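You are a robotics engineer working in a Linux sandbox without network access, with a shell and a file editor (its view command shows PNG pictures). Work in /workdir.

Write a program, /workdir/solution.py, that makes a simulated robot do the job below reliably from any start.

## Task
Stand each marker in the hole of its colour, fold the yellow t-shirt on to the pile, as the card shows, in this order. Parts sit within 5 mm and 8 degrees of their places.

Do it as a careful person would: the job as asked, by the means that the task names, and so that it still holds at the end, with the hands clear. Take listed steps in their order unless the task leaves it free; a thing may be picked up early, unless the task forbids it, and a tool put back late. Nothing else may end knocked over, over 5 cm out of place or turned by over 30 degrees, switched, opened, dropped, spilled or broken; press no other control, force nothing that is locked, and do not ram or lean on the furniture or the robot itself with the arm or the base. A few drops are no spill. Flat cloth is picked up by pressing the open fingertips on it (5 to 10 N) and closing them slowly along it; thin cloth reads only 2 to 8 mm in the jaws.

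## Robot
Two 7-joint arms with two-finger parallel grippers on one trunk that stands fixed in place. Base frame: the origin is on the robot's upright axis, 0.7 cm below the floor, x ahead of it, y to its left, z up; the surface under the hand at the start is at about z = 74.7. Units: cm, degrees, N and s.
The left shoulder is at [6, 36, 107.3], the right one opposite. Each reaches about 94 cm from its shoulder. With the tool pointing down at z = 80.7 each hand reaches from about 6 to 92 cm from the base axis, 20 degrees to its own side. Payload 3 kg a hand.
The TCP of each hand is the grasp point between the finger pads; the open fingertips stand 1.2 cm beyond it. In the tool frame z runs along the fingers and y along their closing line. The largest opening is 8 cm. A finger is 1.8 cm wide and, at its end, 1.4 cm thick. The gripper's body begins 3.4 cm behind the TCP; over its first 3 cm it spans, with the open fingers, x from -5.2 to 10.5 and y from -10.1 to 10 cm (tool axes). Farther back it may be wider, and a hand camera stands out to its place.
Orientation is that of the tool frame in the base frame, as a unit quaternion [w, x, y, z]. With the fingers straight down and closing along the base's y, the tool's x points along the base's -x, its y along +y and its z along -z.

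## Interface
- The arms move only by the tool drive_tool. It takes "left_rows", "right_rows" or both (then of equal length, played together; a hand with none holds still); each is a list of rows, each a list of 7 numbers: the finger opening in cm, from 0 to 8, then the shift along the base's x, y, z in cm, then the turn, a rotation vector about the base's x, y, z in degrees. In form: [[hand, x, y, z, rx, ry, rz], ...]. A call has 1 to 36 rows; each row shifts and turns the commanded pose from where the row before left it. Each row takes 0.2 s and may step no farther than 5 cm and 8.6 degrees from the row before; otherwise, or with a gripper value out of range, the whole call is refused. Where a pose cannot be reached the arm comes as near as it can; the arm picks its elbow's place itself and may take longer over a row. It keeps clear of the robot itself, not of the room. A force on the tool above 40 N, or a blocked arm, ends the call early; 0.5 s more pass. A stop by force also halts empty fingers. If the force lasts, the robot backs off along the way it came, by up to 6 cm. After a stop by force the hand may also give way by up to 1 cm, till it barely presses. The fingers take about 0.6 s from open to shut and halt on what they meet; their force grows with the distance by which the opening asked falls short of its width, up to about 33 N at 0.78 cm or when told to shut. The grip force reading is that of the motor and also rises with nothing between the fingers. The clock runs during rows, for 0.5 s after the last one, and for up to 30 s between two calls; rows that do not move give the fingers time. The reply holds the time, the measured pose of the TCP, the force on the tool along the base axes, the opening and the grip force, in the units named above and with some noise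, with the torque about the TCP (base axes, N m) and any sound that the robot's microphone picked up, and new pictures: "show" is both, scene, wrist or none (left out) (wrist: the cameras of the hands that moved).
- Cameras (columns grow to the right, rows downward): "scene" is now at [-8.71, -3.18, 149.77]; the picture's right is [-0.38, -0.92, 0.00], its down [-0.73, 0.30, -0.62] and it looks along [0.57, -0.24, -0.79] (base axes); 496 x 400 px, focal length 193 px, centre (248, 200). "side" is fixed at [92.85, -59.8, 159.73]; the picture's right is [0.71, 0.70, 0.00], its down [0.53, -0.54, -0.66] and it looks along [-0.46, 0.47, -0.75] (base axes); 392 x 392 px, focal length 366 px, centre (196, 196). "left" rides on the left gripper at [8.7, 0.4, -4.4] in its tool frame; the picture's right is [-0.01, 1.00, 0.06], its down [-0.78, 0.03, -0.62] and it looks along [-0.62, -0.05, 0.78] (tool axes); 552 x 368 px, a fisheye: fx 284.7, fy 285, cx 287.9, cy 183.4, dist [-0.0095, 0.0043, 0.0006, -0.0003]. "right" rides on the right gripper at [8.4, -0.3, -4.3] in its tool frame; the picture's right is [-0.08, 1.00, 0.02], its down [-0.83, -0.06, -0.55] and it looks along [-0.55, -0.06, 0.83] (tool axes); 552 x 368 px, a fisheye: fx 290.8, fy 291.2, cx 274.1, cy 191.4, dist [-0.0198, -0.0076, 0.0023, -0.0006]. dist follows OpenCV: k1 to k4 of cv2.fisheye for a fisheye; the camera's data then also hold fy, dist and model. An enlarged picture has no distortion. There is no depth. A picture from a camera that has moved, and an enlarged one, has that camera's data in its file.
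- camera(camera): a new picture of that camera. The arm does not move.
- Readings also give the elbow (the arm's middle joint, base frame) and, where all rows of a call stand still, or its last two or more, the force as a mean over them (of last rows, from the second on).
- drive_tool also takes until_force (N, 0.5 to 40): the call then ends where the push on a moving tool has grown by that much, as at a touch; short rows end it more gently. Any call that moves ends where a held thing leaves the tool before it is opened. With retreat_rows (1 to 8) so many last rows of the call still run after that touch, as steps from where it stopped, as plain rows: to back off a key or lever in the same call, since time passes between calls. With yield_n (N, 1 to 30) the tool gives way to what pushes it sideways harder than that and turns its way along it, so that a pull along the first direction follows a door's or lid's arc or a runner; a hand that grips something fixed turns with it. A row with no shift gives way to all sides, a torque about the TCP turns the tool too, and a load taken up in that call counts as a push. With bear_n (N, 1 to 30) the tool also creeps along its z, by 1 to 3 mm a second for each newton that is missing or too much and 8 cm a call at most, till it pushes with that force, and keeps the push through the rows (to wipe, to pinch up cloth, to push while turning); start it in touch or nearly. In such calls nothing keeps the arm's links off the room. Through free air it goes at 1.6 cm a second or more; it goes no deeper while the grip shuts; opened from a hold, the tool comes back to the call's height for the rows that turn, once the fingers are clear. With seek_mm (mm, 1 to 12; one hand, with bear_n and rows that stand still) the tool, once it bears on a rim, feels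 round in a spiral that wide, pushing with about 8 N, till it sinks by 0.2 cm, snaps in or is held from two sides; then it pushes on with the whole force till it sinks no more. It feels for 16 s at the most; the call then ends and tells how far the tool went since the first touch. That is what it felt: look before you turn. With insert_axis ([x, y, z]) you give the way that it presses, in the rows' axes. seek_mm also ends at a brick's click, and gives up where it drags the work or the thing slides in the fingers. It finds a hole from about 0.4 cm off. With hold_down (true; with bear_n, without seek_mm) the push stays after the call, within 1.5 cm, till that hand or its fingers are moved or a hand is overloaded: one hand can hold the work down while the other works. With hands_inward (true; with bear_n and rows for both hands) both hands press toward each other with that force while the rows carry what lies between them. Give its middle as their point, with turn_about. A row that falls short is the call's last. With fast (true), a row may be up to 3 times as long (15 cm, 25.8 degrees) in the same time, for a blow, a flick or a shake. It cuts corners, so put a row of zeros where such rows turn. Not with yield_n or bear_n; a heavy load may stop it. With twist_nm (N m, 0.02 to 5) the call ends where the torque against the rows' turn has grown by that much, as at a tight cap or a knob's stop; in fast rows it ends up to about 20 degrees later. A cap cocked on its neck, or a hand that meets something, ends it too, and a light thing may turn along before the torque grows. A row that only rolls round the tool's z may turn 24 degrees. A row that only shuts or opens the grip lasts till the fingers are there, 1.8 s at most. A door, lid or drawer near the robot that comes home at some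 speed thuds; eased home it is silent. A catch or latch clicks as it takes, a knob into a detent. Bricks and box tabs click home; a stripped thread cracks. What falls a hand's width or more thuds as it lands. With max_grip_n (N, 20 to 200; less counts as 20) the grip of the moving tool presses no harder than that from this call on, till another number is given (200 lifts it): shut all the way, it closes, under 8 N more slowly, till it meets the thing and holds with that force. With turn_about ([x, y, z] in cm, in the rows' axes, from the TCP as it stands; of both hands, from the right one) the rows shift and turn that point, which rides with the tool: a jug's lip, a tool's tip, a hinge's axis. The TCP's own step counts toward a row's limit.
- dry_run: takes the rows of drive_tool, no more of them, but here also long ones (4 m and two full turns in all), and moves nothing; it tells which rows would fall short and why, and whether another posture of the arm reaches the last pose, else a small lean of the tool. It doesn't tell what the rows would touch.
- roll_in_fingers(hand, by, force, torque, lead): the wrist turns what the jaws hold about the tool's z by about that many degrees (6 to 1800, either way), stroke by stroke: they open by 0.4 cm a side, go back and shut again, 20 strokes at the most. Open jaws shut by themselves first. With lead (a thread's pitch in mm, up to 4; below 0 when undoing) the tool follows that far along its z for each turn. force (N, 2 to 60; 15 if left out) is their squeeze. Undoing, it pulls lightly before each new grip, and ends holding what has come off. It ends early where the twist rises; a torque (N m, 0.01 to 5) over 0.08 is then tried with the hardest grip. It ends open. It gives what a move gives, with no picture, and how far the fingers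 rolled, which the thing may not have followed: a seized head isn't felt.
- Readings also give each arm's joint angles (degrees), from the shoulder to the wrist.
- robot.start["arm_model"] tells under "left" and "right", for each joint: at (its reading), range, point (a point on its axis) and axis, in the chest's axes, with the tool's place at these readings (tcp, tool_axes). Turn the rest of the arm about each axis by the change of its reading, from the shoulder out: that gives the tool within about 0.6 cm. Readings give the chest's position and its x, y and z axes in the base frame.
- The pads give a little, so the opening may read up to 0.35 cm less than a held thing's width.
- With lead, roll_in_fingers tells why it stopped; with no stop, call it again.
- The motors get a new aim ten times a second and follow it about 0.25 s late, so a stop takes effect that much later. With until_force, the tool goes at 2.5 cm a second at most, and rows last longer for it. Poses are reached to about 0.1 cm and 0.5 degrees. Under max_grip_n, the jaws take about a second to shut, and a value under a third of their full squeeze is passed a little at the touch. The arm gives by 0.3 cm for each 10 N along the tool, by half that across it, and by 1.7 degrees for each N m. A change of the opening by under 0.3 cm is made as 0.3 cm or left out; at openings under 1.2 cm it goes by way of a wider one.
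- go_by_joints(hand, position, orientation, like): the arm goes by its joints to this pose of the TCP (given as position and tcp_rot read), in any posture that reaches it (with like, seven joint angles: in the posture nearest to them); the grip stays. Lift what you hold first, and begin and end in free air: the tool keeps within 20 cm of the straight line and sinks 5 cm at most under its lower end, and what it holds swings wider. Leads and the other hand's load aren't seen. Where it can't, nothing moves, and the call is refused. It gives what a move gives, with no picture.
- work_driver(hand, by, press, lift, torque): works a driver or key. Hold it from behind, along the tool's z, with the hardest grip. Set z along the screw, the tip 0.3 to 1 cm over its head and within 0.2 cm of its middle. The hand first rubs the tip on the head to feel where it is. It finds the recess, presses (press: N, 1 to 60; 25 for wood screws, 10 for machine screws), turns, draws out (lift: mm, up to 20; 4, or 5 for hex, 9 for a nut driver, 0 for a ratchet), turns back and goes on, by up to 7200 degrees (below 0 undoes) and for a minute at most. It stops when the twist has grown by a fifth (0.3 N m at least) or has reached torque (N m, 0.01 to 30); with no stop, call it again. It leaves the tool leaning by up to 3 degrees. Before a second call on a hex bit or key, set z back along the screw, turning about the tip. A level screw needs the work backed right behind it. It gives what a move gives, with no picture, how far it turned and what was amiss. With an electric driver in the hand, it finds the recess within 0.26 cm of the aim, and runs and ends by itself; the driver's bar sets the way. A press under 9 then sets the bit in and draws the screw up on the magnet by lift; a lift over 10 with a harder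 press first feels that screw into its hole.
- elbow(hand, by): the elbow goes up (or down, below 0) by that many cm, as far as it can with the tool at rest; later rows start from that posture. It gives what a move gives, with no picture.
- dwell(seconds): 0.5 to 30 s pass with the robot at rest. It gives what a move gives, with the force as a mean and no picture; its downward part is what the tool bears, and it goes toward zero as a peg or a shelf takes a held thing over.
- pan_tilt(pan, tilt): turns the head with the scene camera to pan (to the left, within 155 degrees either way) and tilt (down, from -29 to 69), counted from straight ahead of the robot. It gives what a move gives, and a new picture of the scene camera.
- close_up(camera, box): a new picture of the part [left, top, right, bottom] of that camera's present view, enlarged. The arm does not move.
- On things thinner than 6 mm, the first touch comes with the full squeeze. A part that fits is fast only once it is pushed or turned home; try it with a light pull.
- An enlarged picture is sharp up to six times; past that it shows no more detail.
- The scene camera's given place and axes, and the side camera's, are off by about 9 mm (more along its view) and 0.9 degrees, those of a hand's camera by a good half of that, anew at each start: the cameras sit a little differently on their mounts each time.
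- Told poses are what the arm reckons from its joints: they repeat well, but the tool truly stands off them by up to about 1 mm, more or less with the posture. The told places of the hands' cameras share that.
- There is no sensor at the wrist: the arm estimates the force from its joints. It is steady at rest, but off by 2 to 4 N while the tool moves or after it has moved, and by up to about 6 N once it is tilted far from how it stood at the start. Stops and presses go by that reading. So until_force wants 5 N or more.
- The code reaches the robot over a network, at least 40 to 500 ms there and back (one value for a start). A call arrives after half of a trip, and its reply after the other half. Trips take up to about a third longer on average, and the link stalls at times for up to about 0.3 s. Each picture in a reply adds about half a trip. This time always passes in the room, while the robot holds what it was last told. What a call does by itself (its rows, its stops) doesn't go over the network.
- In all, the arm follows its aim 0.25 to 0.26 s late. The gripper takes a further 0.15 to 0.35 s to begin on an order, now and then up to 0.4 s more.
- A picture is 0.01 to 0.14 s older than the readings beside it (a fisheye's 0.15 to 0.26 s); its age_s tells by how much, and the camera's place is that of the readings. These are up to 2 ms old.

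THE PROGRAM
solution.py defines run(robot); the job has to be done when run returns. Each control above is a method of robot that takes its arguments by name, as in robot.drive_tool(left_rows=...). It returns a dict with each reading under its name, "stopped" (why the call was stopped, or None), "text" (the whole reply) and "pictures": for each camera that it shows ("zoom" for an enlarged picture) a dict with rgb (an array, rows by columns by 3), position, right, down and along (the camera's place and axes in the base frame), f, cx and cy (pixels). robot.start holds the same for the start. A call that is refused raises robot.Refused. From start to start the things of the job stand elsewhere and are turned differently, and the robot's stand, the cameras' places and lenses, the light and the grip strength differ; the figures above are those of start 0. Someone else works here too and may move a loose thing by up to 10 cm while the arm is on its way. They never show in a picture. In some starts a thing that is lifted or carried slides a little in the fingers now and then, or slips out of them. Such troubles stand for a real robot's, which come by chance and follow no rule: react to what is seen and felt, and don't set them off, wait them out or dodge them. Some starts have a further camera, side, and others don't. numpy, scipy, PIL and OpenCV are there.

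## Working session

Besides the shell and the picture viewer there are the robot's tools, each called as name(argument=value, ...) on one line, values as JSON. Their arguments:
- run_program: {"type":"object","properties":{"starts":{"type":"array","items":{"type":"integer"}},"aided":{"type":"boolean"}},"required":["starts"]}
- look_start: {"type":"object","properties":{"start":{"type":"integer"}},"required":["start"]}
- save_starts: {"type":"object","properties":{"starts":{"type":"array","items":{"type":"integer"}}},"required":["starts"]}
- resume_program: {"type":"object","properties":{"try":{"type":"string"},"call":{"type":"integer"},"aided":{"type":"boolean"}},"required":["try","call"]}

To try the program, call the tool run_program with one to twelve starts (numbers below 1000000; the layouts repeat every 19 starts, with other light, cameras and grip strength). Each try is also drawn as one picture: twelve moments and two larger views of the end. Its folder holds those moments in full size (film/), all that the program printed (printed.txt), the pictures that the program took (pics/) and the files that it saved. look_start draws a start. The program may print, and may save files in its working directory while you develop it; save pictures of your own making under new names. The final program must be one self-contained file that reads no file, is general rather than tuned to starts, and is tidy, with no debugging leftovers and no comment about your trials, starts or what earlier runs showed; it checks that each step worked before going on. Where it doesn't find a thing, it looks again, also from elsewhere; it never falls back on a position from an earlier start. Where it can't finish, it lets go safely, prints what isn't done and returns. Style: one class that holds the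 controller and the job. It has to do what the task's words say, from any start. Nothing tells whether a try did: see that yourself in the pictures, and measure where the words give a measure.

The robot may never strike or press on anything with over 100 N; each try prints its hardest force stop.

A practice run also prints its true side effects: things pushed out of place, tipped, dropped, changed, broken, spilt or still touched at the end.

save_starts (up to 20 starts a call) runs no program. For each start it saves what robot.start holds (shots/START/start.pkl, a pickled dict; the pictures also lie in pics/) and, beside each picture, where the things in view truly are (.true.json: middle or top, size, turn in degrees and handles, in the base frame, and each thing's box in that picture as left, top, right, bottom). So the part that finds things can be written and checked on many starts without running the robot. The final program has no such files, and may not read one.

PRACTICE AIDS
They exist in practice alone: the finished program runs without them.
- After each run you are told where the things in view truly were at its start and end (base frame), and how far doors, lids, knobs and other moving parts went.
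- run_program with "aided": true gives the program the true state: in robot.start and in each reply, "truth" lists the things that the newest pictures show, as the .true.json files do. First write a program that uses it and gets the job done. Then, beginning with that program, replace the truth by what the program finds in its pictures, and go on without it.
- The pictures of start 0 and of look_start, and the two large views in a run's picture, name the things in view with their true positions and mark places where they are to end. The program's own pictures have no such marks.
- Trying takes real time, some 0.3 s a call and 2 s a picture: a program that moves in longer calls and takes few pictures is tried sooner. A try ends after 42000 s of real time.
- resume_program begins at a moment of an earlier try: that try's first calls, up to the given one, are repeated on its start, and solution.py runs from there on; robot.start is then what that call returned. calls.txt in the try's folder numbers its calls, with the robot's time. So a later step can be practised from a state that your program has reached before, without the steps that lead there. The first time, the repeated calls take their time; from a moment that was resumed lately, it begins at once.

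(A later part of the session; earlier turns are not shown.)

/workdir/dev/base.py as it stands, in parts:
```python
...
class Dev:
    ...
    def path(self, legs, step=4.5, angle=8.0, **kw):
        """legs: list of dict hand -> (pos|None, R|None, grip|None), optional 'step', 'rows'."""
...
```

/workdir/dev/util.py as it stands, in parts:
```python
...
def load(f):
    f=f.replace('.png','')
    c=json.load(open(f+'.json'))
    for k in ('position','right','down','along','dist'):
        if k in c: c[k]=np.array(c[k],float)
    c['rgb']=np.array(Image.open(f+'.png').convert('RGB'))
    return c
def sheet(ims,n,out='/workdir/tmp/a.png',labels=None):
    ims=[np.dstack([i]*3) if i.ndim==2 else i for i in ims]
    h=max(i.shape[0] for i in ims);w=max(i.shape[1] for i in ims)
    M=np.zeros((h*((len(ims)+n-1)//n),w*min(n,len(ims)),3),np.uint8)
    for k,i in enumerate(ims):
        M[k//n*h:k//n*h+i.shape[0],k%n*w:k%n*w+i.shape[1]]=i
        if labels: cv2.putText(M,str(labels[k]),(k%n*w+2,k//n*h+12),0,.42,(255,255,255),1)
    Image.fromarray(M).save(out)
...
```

```bash
cd /workdir && grep "^table" runs/048_start111/log.txt; grep -A9 "^DRAW" runs/048_start111/log.txt | sed -n 1,28p | cut -c1-260; echo; grep "^table" runs/048_start112/log.txt; grep -A4 "^DRAW" runs/048_start112/log.txt | grep -v "^--" | sed -n '36,75p' | cut -c1-230; echo; grep -A4 "^DRAW" runs/048_start139/log.txt | grep -v "^--" | sed -n '1,15p' | cut -c1-230; cd dev; python3 - <<'EOF'
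from util import *
ims=[];L=[]
for s,ks in ((111,(-1,)),(112,(-1,-16)),(139,(9,))):
    fs=sorted(glob.glob('../runs/048_start%d/pics/*_left.png'%s),key=lambda f:int(os.path.basename(f).split('_')[0]))
    for k in ks: ims.append(load(fs[k])['rgb']); L.append(fs[k][-26:])
sheet(ims,2,labels=L)
EOF
```

```text
table 74.24
DRAW False [49.64 42.11] from [57.75 59.29] -25.277732849121065 {'name': 'shirt board', 'centre': [57.7, 59.3, 74.5], 'size': [19.4, 26.3, 0.6], 'yaw': -116.0, 'tilt': 0, 'foot_top_z': [74.2, 74.8]}
#32 t=54.6 real=46 drive_tool travel<come_to<slide_board l[62.86, 70.36, 77.0] F[-2.2, -1.2, -1.7] gap8.0 q[-55, 59, 29, 79, -16, 66, -141] 
#33 t=65.0 real=105 drive_tool slide_board<slide_board<slide_pile l[54.43, 52.36, 75.87] F[-0.9, 0.5, -1.1] gap8.0 q[-59, 41, 36, 122, -16, 41, -129] 
#34 t=66.8 real=110 drive_tool slide_board<slide_board<slide_pile l[55.01, 53.66, 82.83] F[-0.8, -1.3, -1.1] gap8.0 q[-64, 33, 41, 121, -11, 49, -132] 
#35 t=71.9 real=113 drive_tool travel<from_above<follow l[55.25, 42.12, 106.54] F[0.8, -1.4, -2.2] gap8.0 q[-54, 13, 52, 106, -10, 93, 2] 
#36 t=71.9 real=114 camera hand_picture<hand_picture<from_above 
SLID None (array([49.64, 42.11]), -25.277732849121065) [49.99 42.38] -25.277732849121065 {'name': 'shirt board', 'centre': [49.9, 42.3, 74.5], 'size': [19.4, 26.3, 0.6], 'yaw': -116.0, 'tilt': 0, 'foot_top_z': [74.2, 74.8]}
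#37 t=74.7 real=116 drive_tool travel<from_above<look_at_pile l[55.58, 42.41, 106.56] F[1.0, -0.5, -1.3] gap8.0 q[-54, 14, 51, 105, -11, 94, 2] 
#38 t=74.7 real=117 camera hand_picture<hand_picture<from_above 
pile namespace(middle=array([50.1 , 42.32]), angle=-24.6768798828125, length=21.96149253845215, width=18.248193740844727, rims={0: np.float64(12.980746269226074), 90: np.float64(9.724096870422363), -90: np.float64(9.724096870422363)}, bare_corner=array([11.48,
--
DRAW False [58.04 59.15] from [50.1  42.32] -24.6768798828125 {'name': 'shirt board', 'centre': [49.9, 42.3, 74.5], 'size': [19.4, 26.3, 0.6], 'yaw': -116.0, 'tilt': 0, 'foot_top_z': [74.2, 74.8]}
#41 t=82.4 real=149 drive_tool travel<come_to<slide_board l[45.03, 31.21, 77.22] F[3.4, -2.3, 4.8] gap8.0 q[-42, 33, 54, 148, -95, 60, -22] 
#42 t=84.0 real=212 drive_tool slide_board<slide_board<slide_pile l[45.1, 31.09, 76.78] F[3.1, -2.1, 5.5] gap7.98 q[-41, 34, 53, 148, -97, 59, -19] STOP stopped in row 5 (left hand): the force on the tool changed by as much as was asked; the commanded pose now
#43 t=85.8 real=250 drive_tool slide_board<slide_board<slide_pile l[44.5, 29.89, 83.58] F[4.0, -2.8, 0.5] gap8.0 q[-51, 17, 67, 152, -81, 52, -29] 
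#44 t=91.1 real=253 drive_tool travel<from_above<follow l[63.66, 59.08, 106.54] F[2.2, -3.0, -1.3] gap8.0 q[-45, 38, 39, 70, -27, 107, -8] 
#45 t=91.1 real=254 camera hand_picture<hand_picture<from_above 
#46 t=94.3 real=256 drive_tool travel<from_above<follow l[56.2, 43.14, 106.55] F[1.1, -1.6, -3.3] gap8.0 q[-51, 15, 48, 103, -11, 95, 1] 
#47 t=94.3 real=257 camera hand_picture<hand_picture<from_above 
   stroke (array([50.12, 42.32]), array([ 0. , 18.6]), -25.277732849121065) 0.9 [  44.9    31.27   77.14 -115.28   36.      0.      8.  ]
DRAW False [58.07 59.14] from [50.12 42.32] -25.277732849121065 {'name': 'shirt board', 'centre': [49.9, 42.3, 74.5], 'size': [19.4, 26.3, 0.6], 'yaw': -116.0, 'tilt': 0, 'foot_top_z': [74.2, 74.8]}
#48 t=100.0 real=276 drive_tool travel<come_to<slide_board l[45.02, 31.11, 77.16] F[3.5, -3.0, 3.3] gap8.0 q[-40, 32, 53, 148, -95, 59, -22] 
#49 t=101.5 real=307 drive_tool slide_board<slide_board<slide_pile l[45.05, 31.05, 76.83] F[2.2, -0.2, 5.4] gap7.96 q[-41, 33, 53, 148, -98, 59, -20] STOP stopped in row 5 (left hand): the force on the tool changed by as much as was asked; the commanded pose n
#50 t=103.3 real=329 drive_tool slide_board<slide_board<slide_pile l[44.41, 29.76, 83.62] F[3.3, -2.1, 0.4] gap8.0 q[-50, 17, 67, 153, -81, 52, -29] 
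#51 t=108.5 real=332 drive_tool travel<from_above<follow l[63.66, 59.09, 106.34] F[0.1, -2.1, -3.0] gap8.0 q[-45, 38, 39, 70, -26, 107, -8] 
#52 t=108.5 real=333 camera hand_picture<hand_picture<from_above 
#53 t=111.7 real=336 drive_tool travel<from_above<follow l[56.04, 43.33, 106.34] F[0.2, -1.7, -1.6] gap8.0 q[-52, 15, 49, 104, -11, 94, 1] 
#54 t=111.7 real=337 camera hand_picture<hand_picture<from_above 

table 73.3
DRAW False [57.74 57.54] from [56.79 55.33] -15.198493957519531 {'name': 'shirt board', 'centre': [55.6, 54.5, 73.6], 'size': [21.0, 28.6, 0.6], 'yaw': -114.0, 'tilt': 0, 'foot_top_z': [73.3, 73.9]}
#81 t=212.5 real=645 drive_tool travel<come_to<slide_board l[53.53, 43.14, 76.29] F[-0.1, 0.2, 3.7] gap7.99 q[-1, 28, -2, 135, -82, 33, -31] 
#82 t=214.4 real=668 drive_tool slide_board<slide_board<slide_pile l[53.64, 43.14, 75.96] F[-0.6, 0.0, 4.5] gap7.99 q[-1, 28, -3, 134, -85, 32, -28] STOP stopped in row 5 (left hand): the force on the tool changed by as much as wa
#83 t=216.4 real=681 drive_tool slide_board<slide_board<slide_pile l[53.01, 41.73, 82.8] F[-1.0, 1.5, -0.2] gap7.99 q[-1, 16, 0, 140, -74, 35, -39] 
#84 t=221.5 real=684 drive_tool travel<from_above<follow l[63.41, 57.56, 105.39] F[0.1, 0.6, -0.6] gap7.99 q[-12, 31, -8, 76, -4, 99, -20] 
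DRAW False [57.65 57.57] from [56.77 55.52] -15.198493957519531 {'name': 'shirt board', 'centre': [55.6, 54.5, 73.6], 'size': [21.0, 28.6, 0.6], 'yaw': -114.0, 'tilt': 0, 'foot_top_z': [73.3, 73.9]}
#86 t=227.8 real=696 drive_tool travel<come_to<slide_board l[53.5, 43.45, 76.15] F[-1.4, 1.5, 5.7] gap7.99 q[0, 28, -3, 134, -82, 33, -32] 
#87 t=229.6 real=718 drive_tool slide_board<slide_board<slide_pile l[53.57, 43.4, 76.02] F[-0.6, 1.1, 5.4] gap7.99 q[0, 28, -4, 134, -83, 32, -30] STOP stopped in row 4 (left hand): the force on the tool changed by as much as was 
#88 t=231.8 real=731 drive_tool slide_board<slide_board<slide_pile l[52.87, 42.06, 82.79] F[0.8, 1.9, -0.4] gap7.99 q[0, 16, -1, 140, -73, 36, -41] 
#89 t=236.8 real=733 drive_tool travel<from_above<follow l[63.22, 57.57, 105.56] F[0.3, 0.4, 0.4] gap7.99 q[-11, 31, -9, 75, -4, 100, -21] 
DRAW False [51.96 39.12] from [56.85 55.4 ] -16.699310302734375 {'name': 'shirt board', 'centre': [55.6, 54.5, 73.6], 'size': [21.0, 28.6, 0.6], 'yaw': -114.0, 'tilt': 0, 'foot_top_z': [73.3, 73.9]}
#95 t=248.0 real=742 drive_tool travel<come_to<slide_board l[60.33, 67.21, 76.16] F[-1.2, -1.1, 2.5] gap7.99 q[-27, 57, -13, 77, 33, 80, 20] 
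#96 t=258.0 real=803 drive_tool slide_board<slide_board<slide_pile l[55.09, 49.86, 75.02] F[-1.2, -0.1, 2.0] gap7.99 q[-15, 39, -9, 113, 39, 60, 19] 
#97 t=260.1 real=816 drive_tool slide_board<slide_board<slide_pile l[55.53, 51.37, 81.96] F[-0.8, -0.4, 0.8] gap7.99 q[-15, 32, -11, 114, 36, 66, 23] 
#98 t=264.4 real=818 drive_tool travel<from_above<follow l[57.46, 39.06, 105.6] F[1.1, 0.3, 1.9] gap7.99 q[-2, 12, -1, 102, 0, 93, -4] 
DRAW False [50.07 41.3 ] from [54.31 39.48] -5.572235107421818 {'name': 'shirt board', 'centre': [52.9, 38.2, 73.6], 'size': [21.0, 28.6, 0.6], 'yaw': -103.0, 'tilt': 0, 'foot_top_z': [73.3, 73.9]}
#104 t=274.9 real=826 drive_tool travel<come_to<slide_board l[70.15, 37.84, 76.14] F[-0.7, 0.4, 0.7] gap7.99 q[-1, 68, 0, 55, -2, 93, -7] 
#105 t=280.3 real=852 drive_tool slide_board<slide_board<slide_pile l[63.69, 35.33, 74.95] F[-0.9, 1.4, 0.6] gap7.99 q[5, 53, -1, 85, -10, 77, -15] 
#106 t=282.3 real=858 drive_tool slide_board<slide_board<slide_pile l[65.16, 34.68, 82.0] F[-0.8, 0.3, 1.0] gap7.99 q[5, 48, -1, 83, -9, 84, -16] 
#107 t=285.4 real=860 drive_tool travel<from_above<follow l[55.56, 41.19, 105.56] F[-1.0, 0.0, 1.1] gap7.99 q[0, 9, -6, 106, -1, 91, -7] 
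DRAW False [57.23 57.75] from [49.37 39.39] -9.198493957519531 {'name': 'shirt board', 'centre': [47.7, 38.1, 73.6], 'size': [21.0, 28.6, 0.6], 'yaw': -107.0, 'tilt': 0, 'foot_top_z': [73.3, 73.9]}
#109 t=291.6 real=874 drive_tool travel<come_to<slide_board l[47.31, 26.89, 76.24] F[1.0, 0.9, 5.7] gap7.99 q[15, 26, 6, 138, -60, 44, -24] 
#110 t=293.2 real=894 drive_tool slide_board<slide_board<slide_pile l[47.34, 26.84, 76.18] F[-0.2, 0.2, 6.4] gap7.99 q[16, 26, 5, 138, -61, 44, -23] STOP stopped in row 4 (left hand): the force on the tool changed by as much as wa
#111 t=295.4 real=907 drive_tool slide_board<slide_board<slide_pile l[46.61, 25.52, 82.96] F[0.5, -0.3, 0.2] gap7.99 q[15, 14, 9, 142, -52, 50, -32] 
#112 t=300.2 real=909 drive_tool travel<from_above<follow l[62.89, 57.77, 105.68] F[0.6, 1.0, 2.4] gap7.99 q[-10, 30, -11, 77, -3, 99, -21] 
DRAW False [57.25 57.74] from [49.36 39.35] -9.198493957519531 {'name': 'shirt board', 'centre': [47.8, 38.1, 73.6], 'size': [21.0, 28.6, 0.6], 'yaw': -107.0, 'tilt': 0, 'foot_top_z': [73.3, 73.9]}
#116 t=310.8 real=926 drive_tool travel<come_to<slide_board l[47.44, 26.99, 76.3] F[-0.3, 1.5, 4.1] gap7.99 q[15, 26, 5, 138, -60, 44, -25] 
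#117 t=312.6 real=944 drive_tool slide_board<slide_board<slide_pile l[47.5, 26.92, 76.11] F[-0.6, 0.4, 5.4] gap7.99 q[16, 26, 5, 138, -62, 43, -22] STOP stopped in row 5 (left hand): the force on the tool changed by as much as was
#118 t=314.7 real=955 drive_tool slide_board<slide_board<slide_pile l[46.93, 25.56, 82.91] F[0.1, 1.1, 1.7] gap7.99 q[16, 14, 8, 142, -53, 48, -31] 
#119 t=319.5 real=958 drive_tool travel<from_above<follow l[62.89, 57.81, 105.47] F[-0.2, 1.1, 0.8] gap7.99 q[-10, 30, -12, 77, -3, 99, -21] 
DRAW False [57.34 57.71] from [49.4  39.18] -9.198493957519531 {'name': 'shirt board', 'centre': [47.8, 38.1, 73.6], 'size': [21.0, 28.6, 0.6], 'yaw': -107.0, 'tilt': 0, 'foot_top_z': [73.3, 73.9]}
#123 t=329.9 real=972 drive_tool travel<come_to<slide_board l[47.49, 26.86, 76.16] F[-1.3, 1.2, 6.8] gap7.99 q[16, 26, 5, 138, -61, 44, -23] 
#124 t=331.6 real=988 drive_tool slide_board<slide_board<slide_pile l[47.55, 26.76, 76.04] F[-1.1, 0.2, 7.4] gap7.99 q[16, 26, 4, 138, -62, 43, -22] STOP stopped in row 4 (left hand): the force on the tool changed by as much as wa
#125 t=333.7 real=1000 drive_tool slide_board<slide_board<slide_pile l[46.79, 25.45, 82.84] F[0.3, 1.7, 1.9] gap7.99 q[16, 15, 8, 142, -52, 49, -31] 
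#126 t=338.7 real=1002 drive_tool travel<from_above<follow l[62.89, 57.69, 105.67] F[-0.1, -0.3, -1.0] gap7.99 q[-10, 30, -12, 77, -3, 100, -22] 
DRAW False [57.34 57.7 ] from [49.45 39.29] -9.198493957519531 {'name': 'shirt board', 'centre': [47.8, 38.1, 73.6], 'size': [21.0, 28.6, 0.6], 'yaw': -107.0, 'tilt': 0, 'foot_top_z': [73.3, 73.9]}
#130 t=349.1 real=1017 drive_tool travel<come_to<slide_board l[47.44, 26.93, 76.28] F[1.0, 1.2, 3.1] gap7.99 q[16, 26, 5, 138, -60, 44, -24] 
#131 t=351.0 real=1035 drive_tool slide_board<slide_board<slide_pile l[47.56, 26.83, 76.09] F[0.3, 2.1, 4.3] gap7.99 q[17, 26, 4, 138, -62, 43, -22] STOP stopped in row 5 (left hand): the force on the tool changed by as much as wa
#132 t=353.1 real=1045 drive_tool slide_board<slide_board<slide_pile l[46.97, 25.52, 82.93] F[0.8, 1.3, 0.4] gap7.99 q[16, 14, 8, 142, -53, 49, -30] 
#133 t=358.0 real=1047 drive_tool travel<from_above<follow l[62.94, 57.71, 105.52] F[0.1, 1.0, 2.1] gap7.99 q[-9, 30, -12, 77, -3, 99, -21] 

DRAW True [52.63 28.9 ] from [65.55 50.24] 18.43490219116211 {'name': 'shirt board', 'centre': [65.4, 50.4, 74.6], 'size': [21.8, 26.1, 0.6], 'yaw': -74.0, 'tilt': 0, 'foot_top_z': [74.3, 75.0]}
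#33 t=62.6 real=48 drive_tool travel<come_to<slide_board l[73.22, 62.9, 77.04] F[-0.5, 0.2, 0.2] gap0.0 q[-39, 65, 27, 65, -28, 67, -171] 
#34 t=65.4 real=57 drive_tool slide_board<slide_board<slide_pile l[73.23, 62.87, 76.33] F[-0.2, 0.4, 1.1] gap0.0 q[-38, 66, 27, 64, -28, 66, -172] STOP stopped in row 11 (left hand): the force on the tool changed by as much as was
#35 t=72.5 real=129 drive_tool slide_board<slide_board<slide_pile l[60.65, 42.19, 76.29] F[4.4, 9.1, 10.9] gap0.0 q[-40, 41, 32, 117, -31, 41, -149] 
#36 t=74.4 real=171 drive_tool slide_board<slide_board<slide_pile l[61.79, 42.4, 82.69] F[-0.7, -0.2, -1.6] gap0.0 q[-43, 35, 37, 116, -25, 48, -152] 
DRAW False [51.98 32.01] from [52.81 29.52] 16.43490219116211 {'name': 'shirt board', 'centre': [52.6, 29.5, 74.6], 'size': [21.8, 26.1, 0.6], 'yaw': -74.0, 'tilt': 0, 'foot_top_z': [74.3, 75.0]}
#39 t=86.3 real=227 drive_tool travel<come_to<slide_board l[56.51, 16.86, 77.42] F[-1.5, 2.1, 5.9] gap7.98 q[-3, 48, 35, 104, -51, 76, -14] 
#40 t=88.1 real=279 drive_tool slide_board<slide_board<slide_pile l[56.63, 16.66, 77.07] F[0.2, 1.5, 7.9] gap7.98 q[-3, 49, 35, 102, -50, 77, -15] STOP stopped in row 5 (left hand): the force on the tool changed by as much as was 
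#41 t=90.0 real=307 drive_tool slide_board<slide_board<slide_pile l[57.0, 15.37, 83.87] F[-1.2, 1.3, 0.1] gap7.98 q[-3, 42, 38, 103, -46, 82, -18] 
#42 t=94.1 real=309 drive_tool travel<from_above<follow l[57.63, 31.96, 106.64] F[-0.3, 2.2, 1.4] gap7.98 q[-25, 14, 32, 101, -4, 94, 9] 
DRAW False [51.92 31.99] from [52.73 29.55] 16.43490219116211 {'name': 'shirt board', 'centre': [52.6, 29.5, 74.6], 'size': [21.8, 26.1, 0.6], 'yaw': -74.0, 'tilt': 0, 'foot_top_z': [74.3, 75.0]}
#44 t=99.1 real=347 drive_tool travel<come_to<slide_board l[56.61, 16.84, 77.39] F[-1.6, 0.9, 4.8] gap7.98 q[-3, 48, 35, 104, -52, 76, -13] 
#45 t=100.9 real=399 drive_tool slide_board<slide_board<slide_pile l[56.76, 16.72, 77.08] F[-2.7, 0.3, 6.4] gap7.98 q[-3, 48, 35, 103, -51, 77, -14] STOP stopped in row 5 (left hand): the force on the tool changed by as much as wa
#46 t=102.8 real=424 drive_tool slide_board<slide_board<slide_pile l[57.17, 15.42, 83.85] F[-2.5, 0.9, 0.0] gap7.98 q[-3, 42, 37, 103, -46, 81, -17] 
#47 t=107.0 real=427 drive_tool travel<from_above<follow l[57.56, 31.95, 106.67] F[0.4, 1.4, 0.9] gap7.98 q[-25, 14, 32, 101, -4, 94, 9] 
```

View /workdir/tmp/a.png

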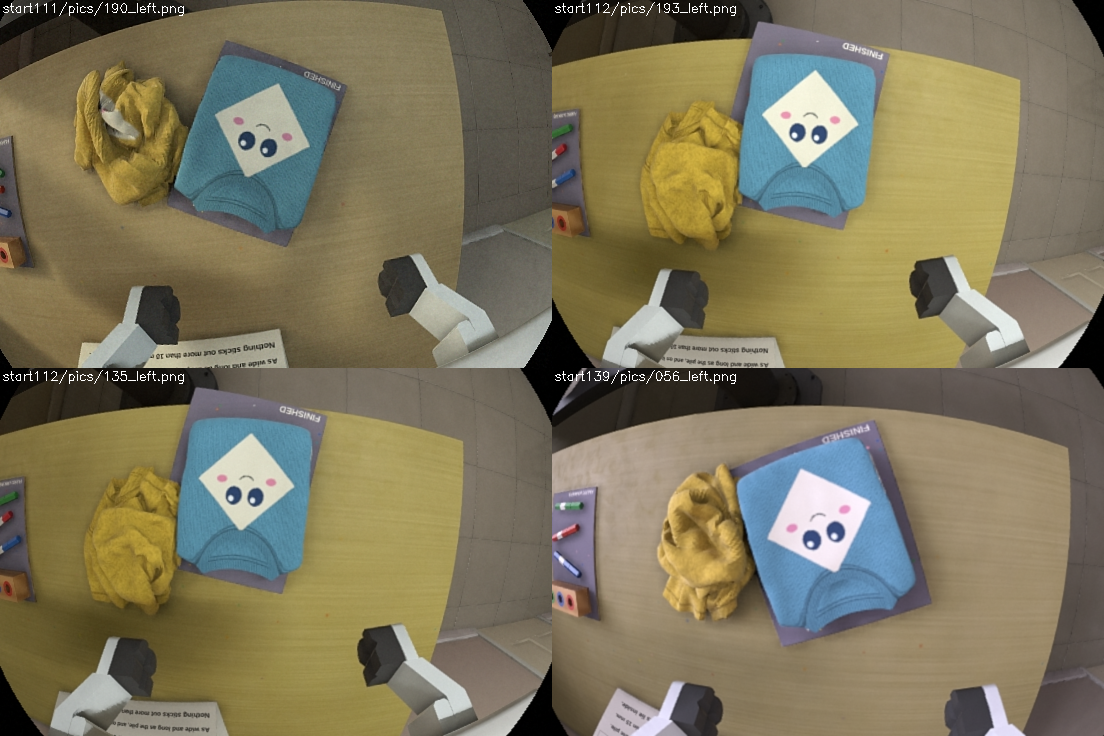

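```bash
cd /workdir; ls; wc -l src/*.py; cat mk.sh; cat dev/thang.py; grep -n "def \|^class " src/p4.py
```

```text
__pycache__
blob.py
dev
final_042.py
final_046.py
lg.sh
mk.sh
ml.sh
mont.py
pics
runs
shots
sl.sh
solution.py
src
src_025
src_030
src_031
src_033
src_034
src_041
src_042
src_046
start0
tmp
tx.sh
vb.py
vr.py
vs.py
   150 src/dbg.py
   279 src/p0.py
   251 src/p1.py
   298 src/p2.py
   284 src/p3.py
   540 src/p4.py
   345 src/p5.py
  2147 total
#!/bin/bash
cd /workdir; cat src/p0.py src/p1.py src/p2.py src/p3.py src/p4.py src/p5.py > dev/lib.py; cat dev/lib.py src/dbg.py > solution.py; cat >> solution.py; python3 -m py_compile solution.py
from tcol import *
run='/workdir/runs/047_start137'
j=job_of(run); P=pics(run); ims=[]; print(j.tones,j.red_weight)
for n in (222,233,244,307,317,334):
    cam=j.corrected('scene',load(P[n])); top=at(j.middle,j.table+46)
    grid = plane(top - (28 + TIP) * UP, UP, (0, 1, 0), (28, 20), 0.2)
    s=j.shirt_in(cam,grid,j.tones); im=sample(cam,grid); y,r=yellowness(im)
    print(n,s.yellow[20:35, 60:140].mean(),s.mask[40:170, 40:160].mean())
    ims+=[im,show(y,.5,1.1),show(r,.2,.5),show(j.tint_in(cam,grid)[0],.6,1.5),s.mask.astype(np.uint8)*255]
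sheet([ims[5*k+i] for i in range(5) for k in range(6)],6)
4:    def from_above(self, centre, hand="left", yaw=0, distance=36):
14:    def pile_in(self, cam, centre):
34:    def rim_in(self, cam, middle, outward, half):
42:    def look_at_pile(self):
59:    def pile_astray(self, by=2.5):
63:    def map_room(self):
78:    def best_place(self, cloth, pairs, ways):
107:    def tint_in(self, cam, grid):
122:    def learn_tones(self, cam, grid):
132:    def shirt_in(self, cam, grid, tones, share=0.5):
155:    def tones_in(self, cam, grid):
163:    def look_at_shirt(self, height=0.5):
176:    def shirt_from_above(self, centre, height, *view):
183:    def look_at_hanging(self, hands):
197:    def cleared(self, goal):
203:    def feasible(self, goals):
211:    def pinch_cost(self, hand, points, yaw, tilt, hindered=np.inf):
221:    def grasp_pose(self, hand, points, yaws, opening, tilts=(0, -10, 12, -20, 24), costs=0.0):
230:    def both_hands(self, points, facing, height, lead=0.0):
239:    def holds(self, hands):
242:    def can_pinch(self, hand, grasp):
245:    def come_to(self, grasps):
256:    def pinch(self, grasps):
265:    def gather(self, hands):
284:    def carry(self, way, step=3.5):
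292:    def let_go(self, hands, sweep=(0, 0)):
300:    def on_line(self, hand, along, height):
305:    def hang_from(self, hand, over):
312:    def trail_down(self, hand, length):
320:    def put_down(self):
335:    def tip_grasp(self, hand, seen, tip, opening):
342:    def free_fingers(self):
356:    def hang_up(self, height):
369:    def span(self):
372:    def draw_apart(self, width):
380:    def lay_out(self, end, trail, length, facing):
392:    def spread_ends(self):
403:    def spread_by_far_ends(self, seen, vagary):
436:    def spread_by_sleeves(self, seen, cuffs):
445:    def paired_grasps(self, points, facing, opening):
456:    def corner_grasps(self, seen, corners, opening, inset):
468:    def folding_place(self):
476:    def spread_by_hem(self, seen, corners):
510:    def spread_shirt(self):
```

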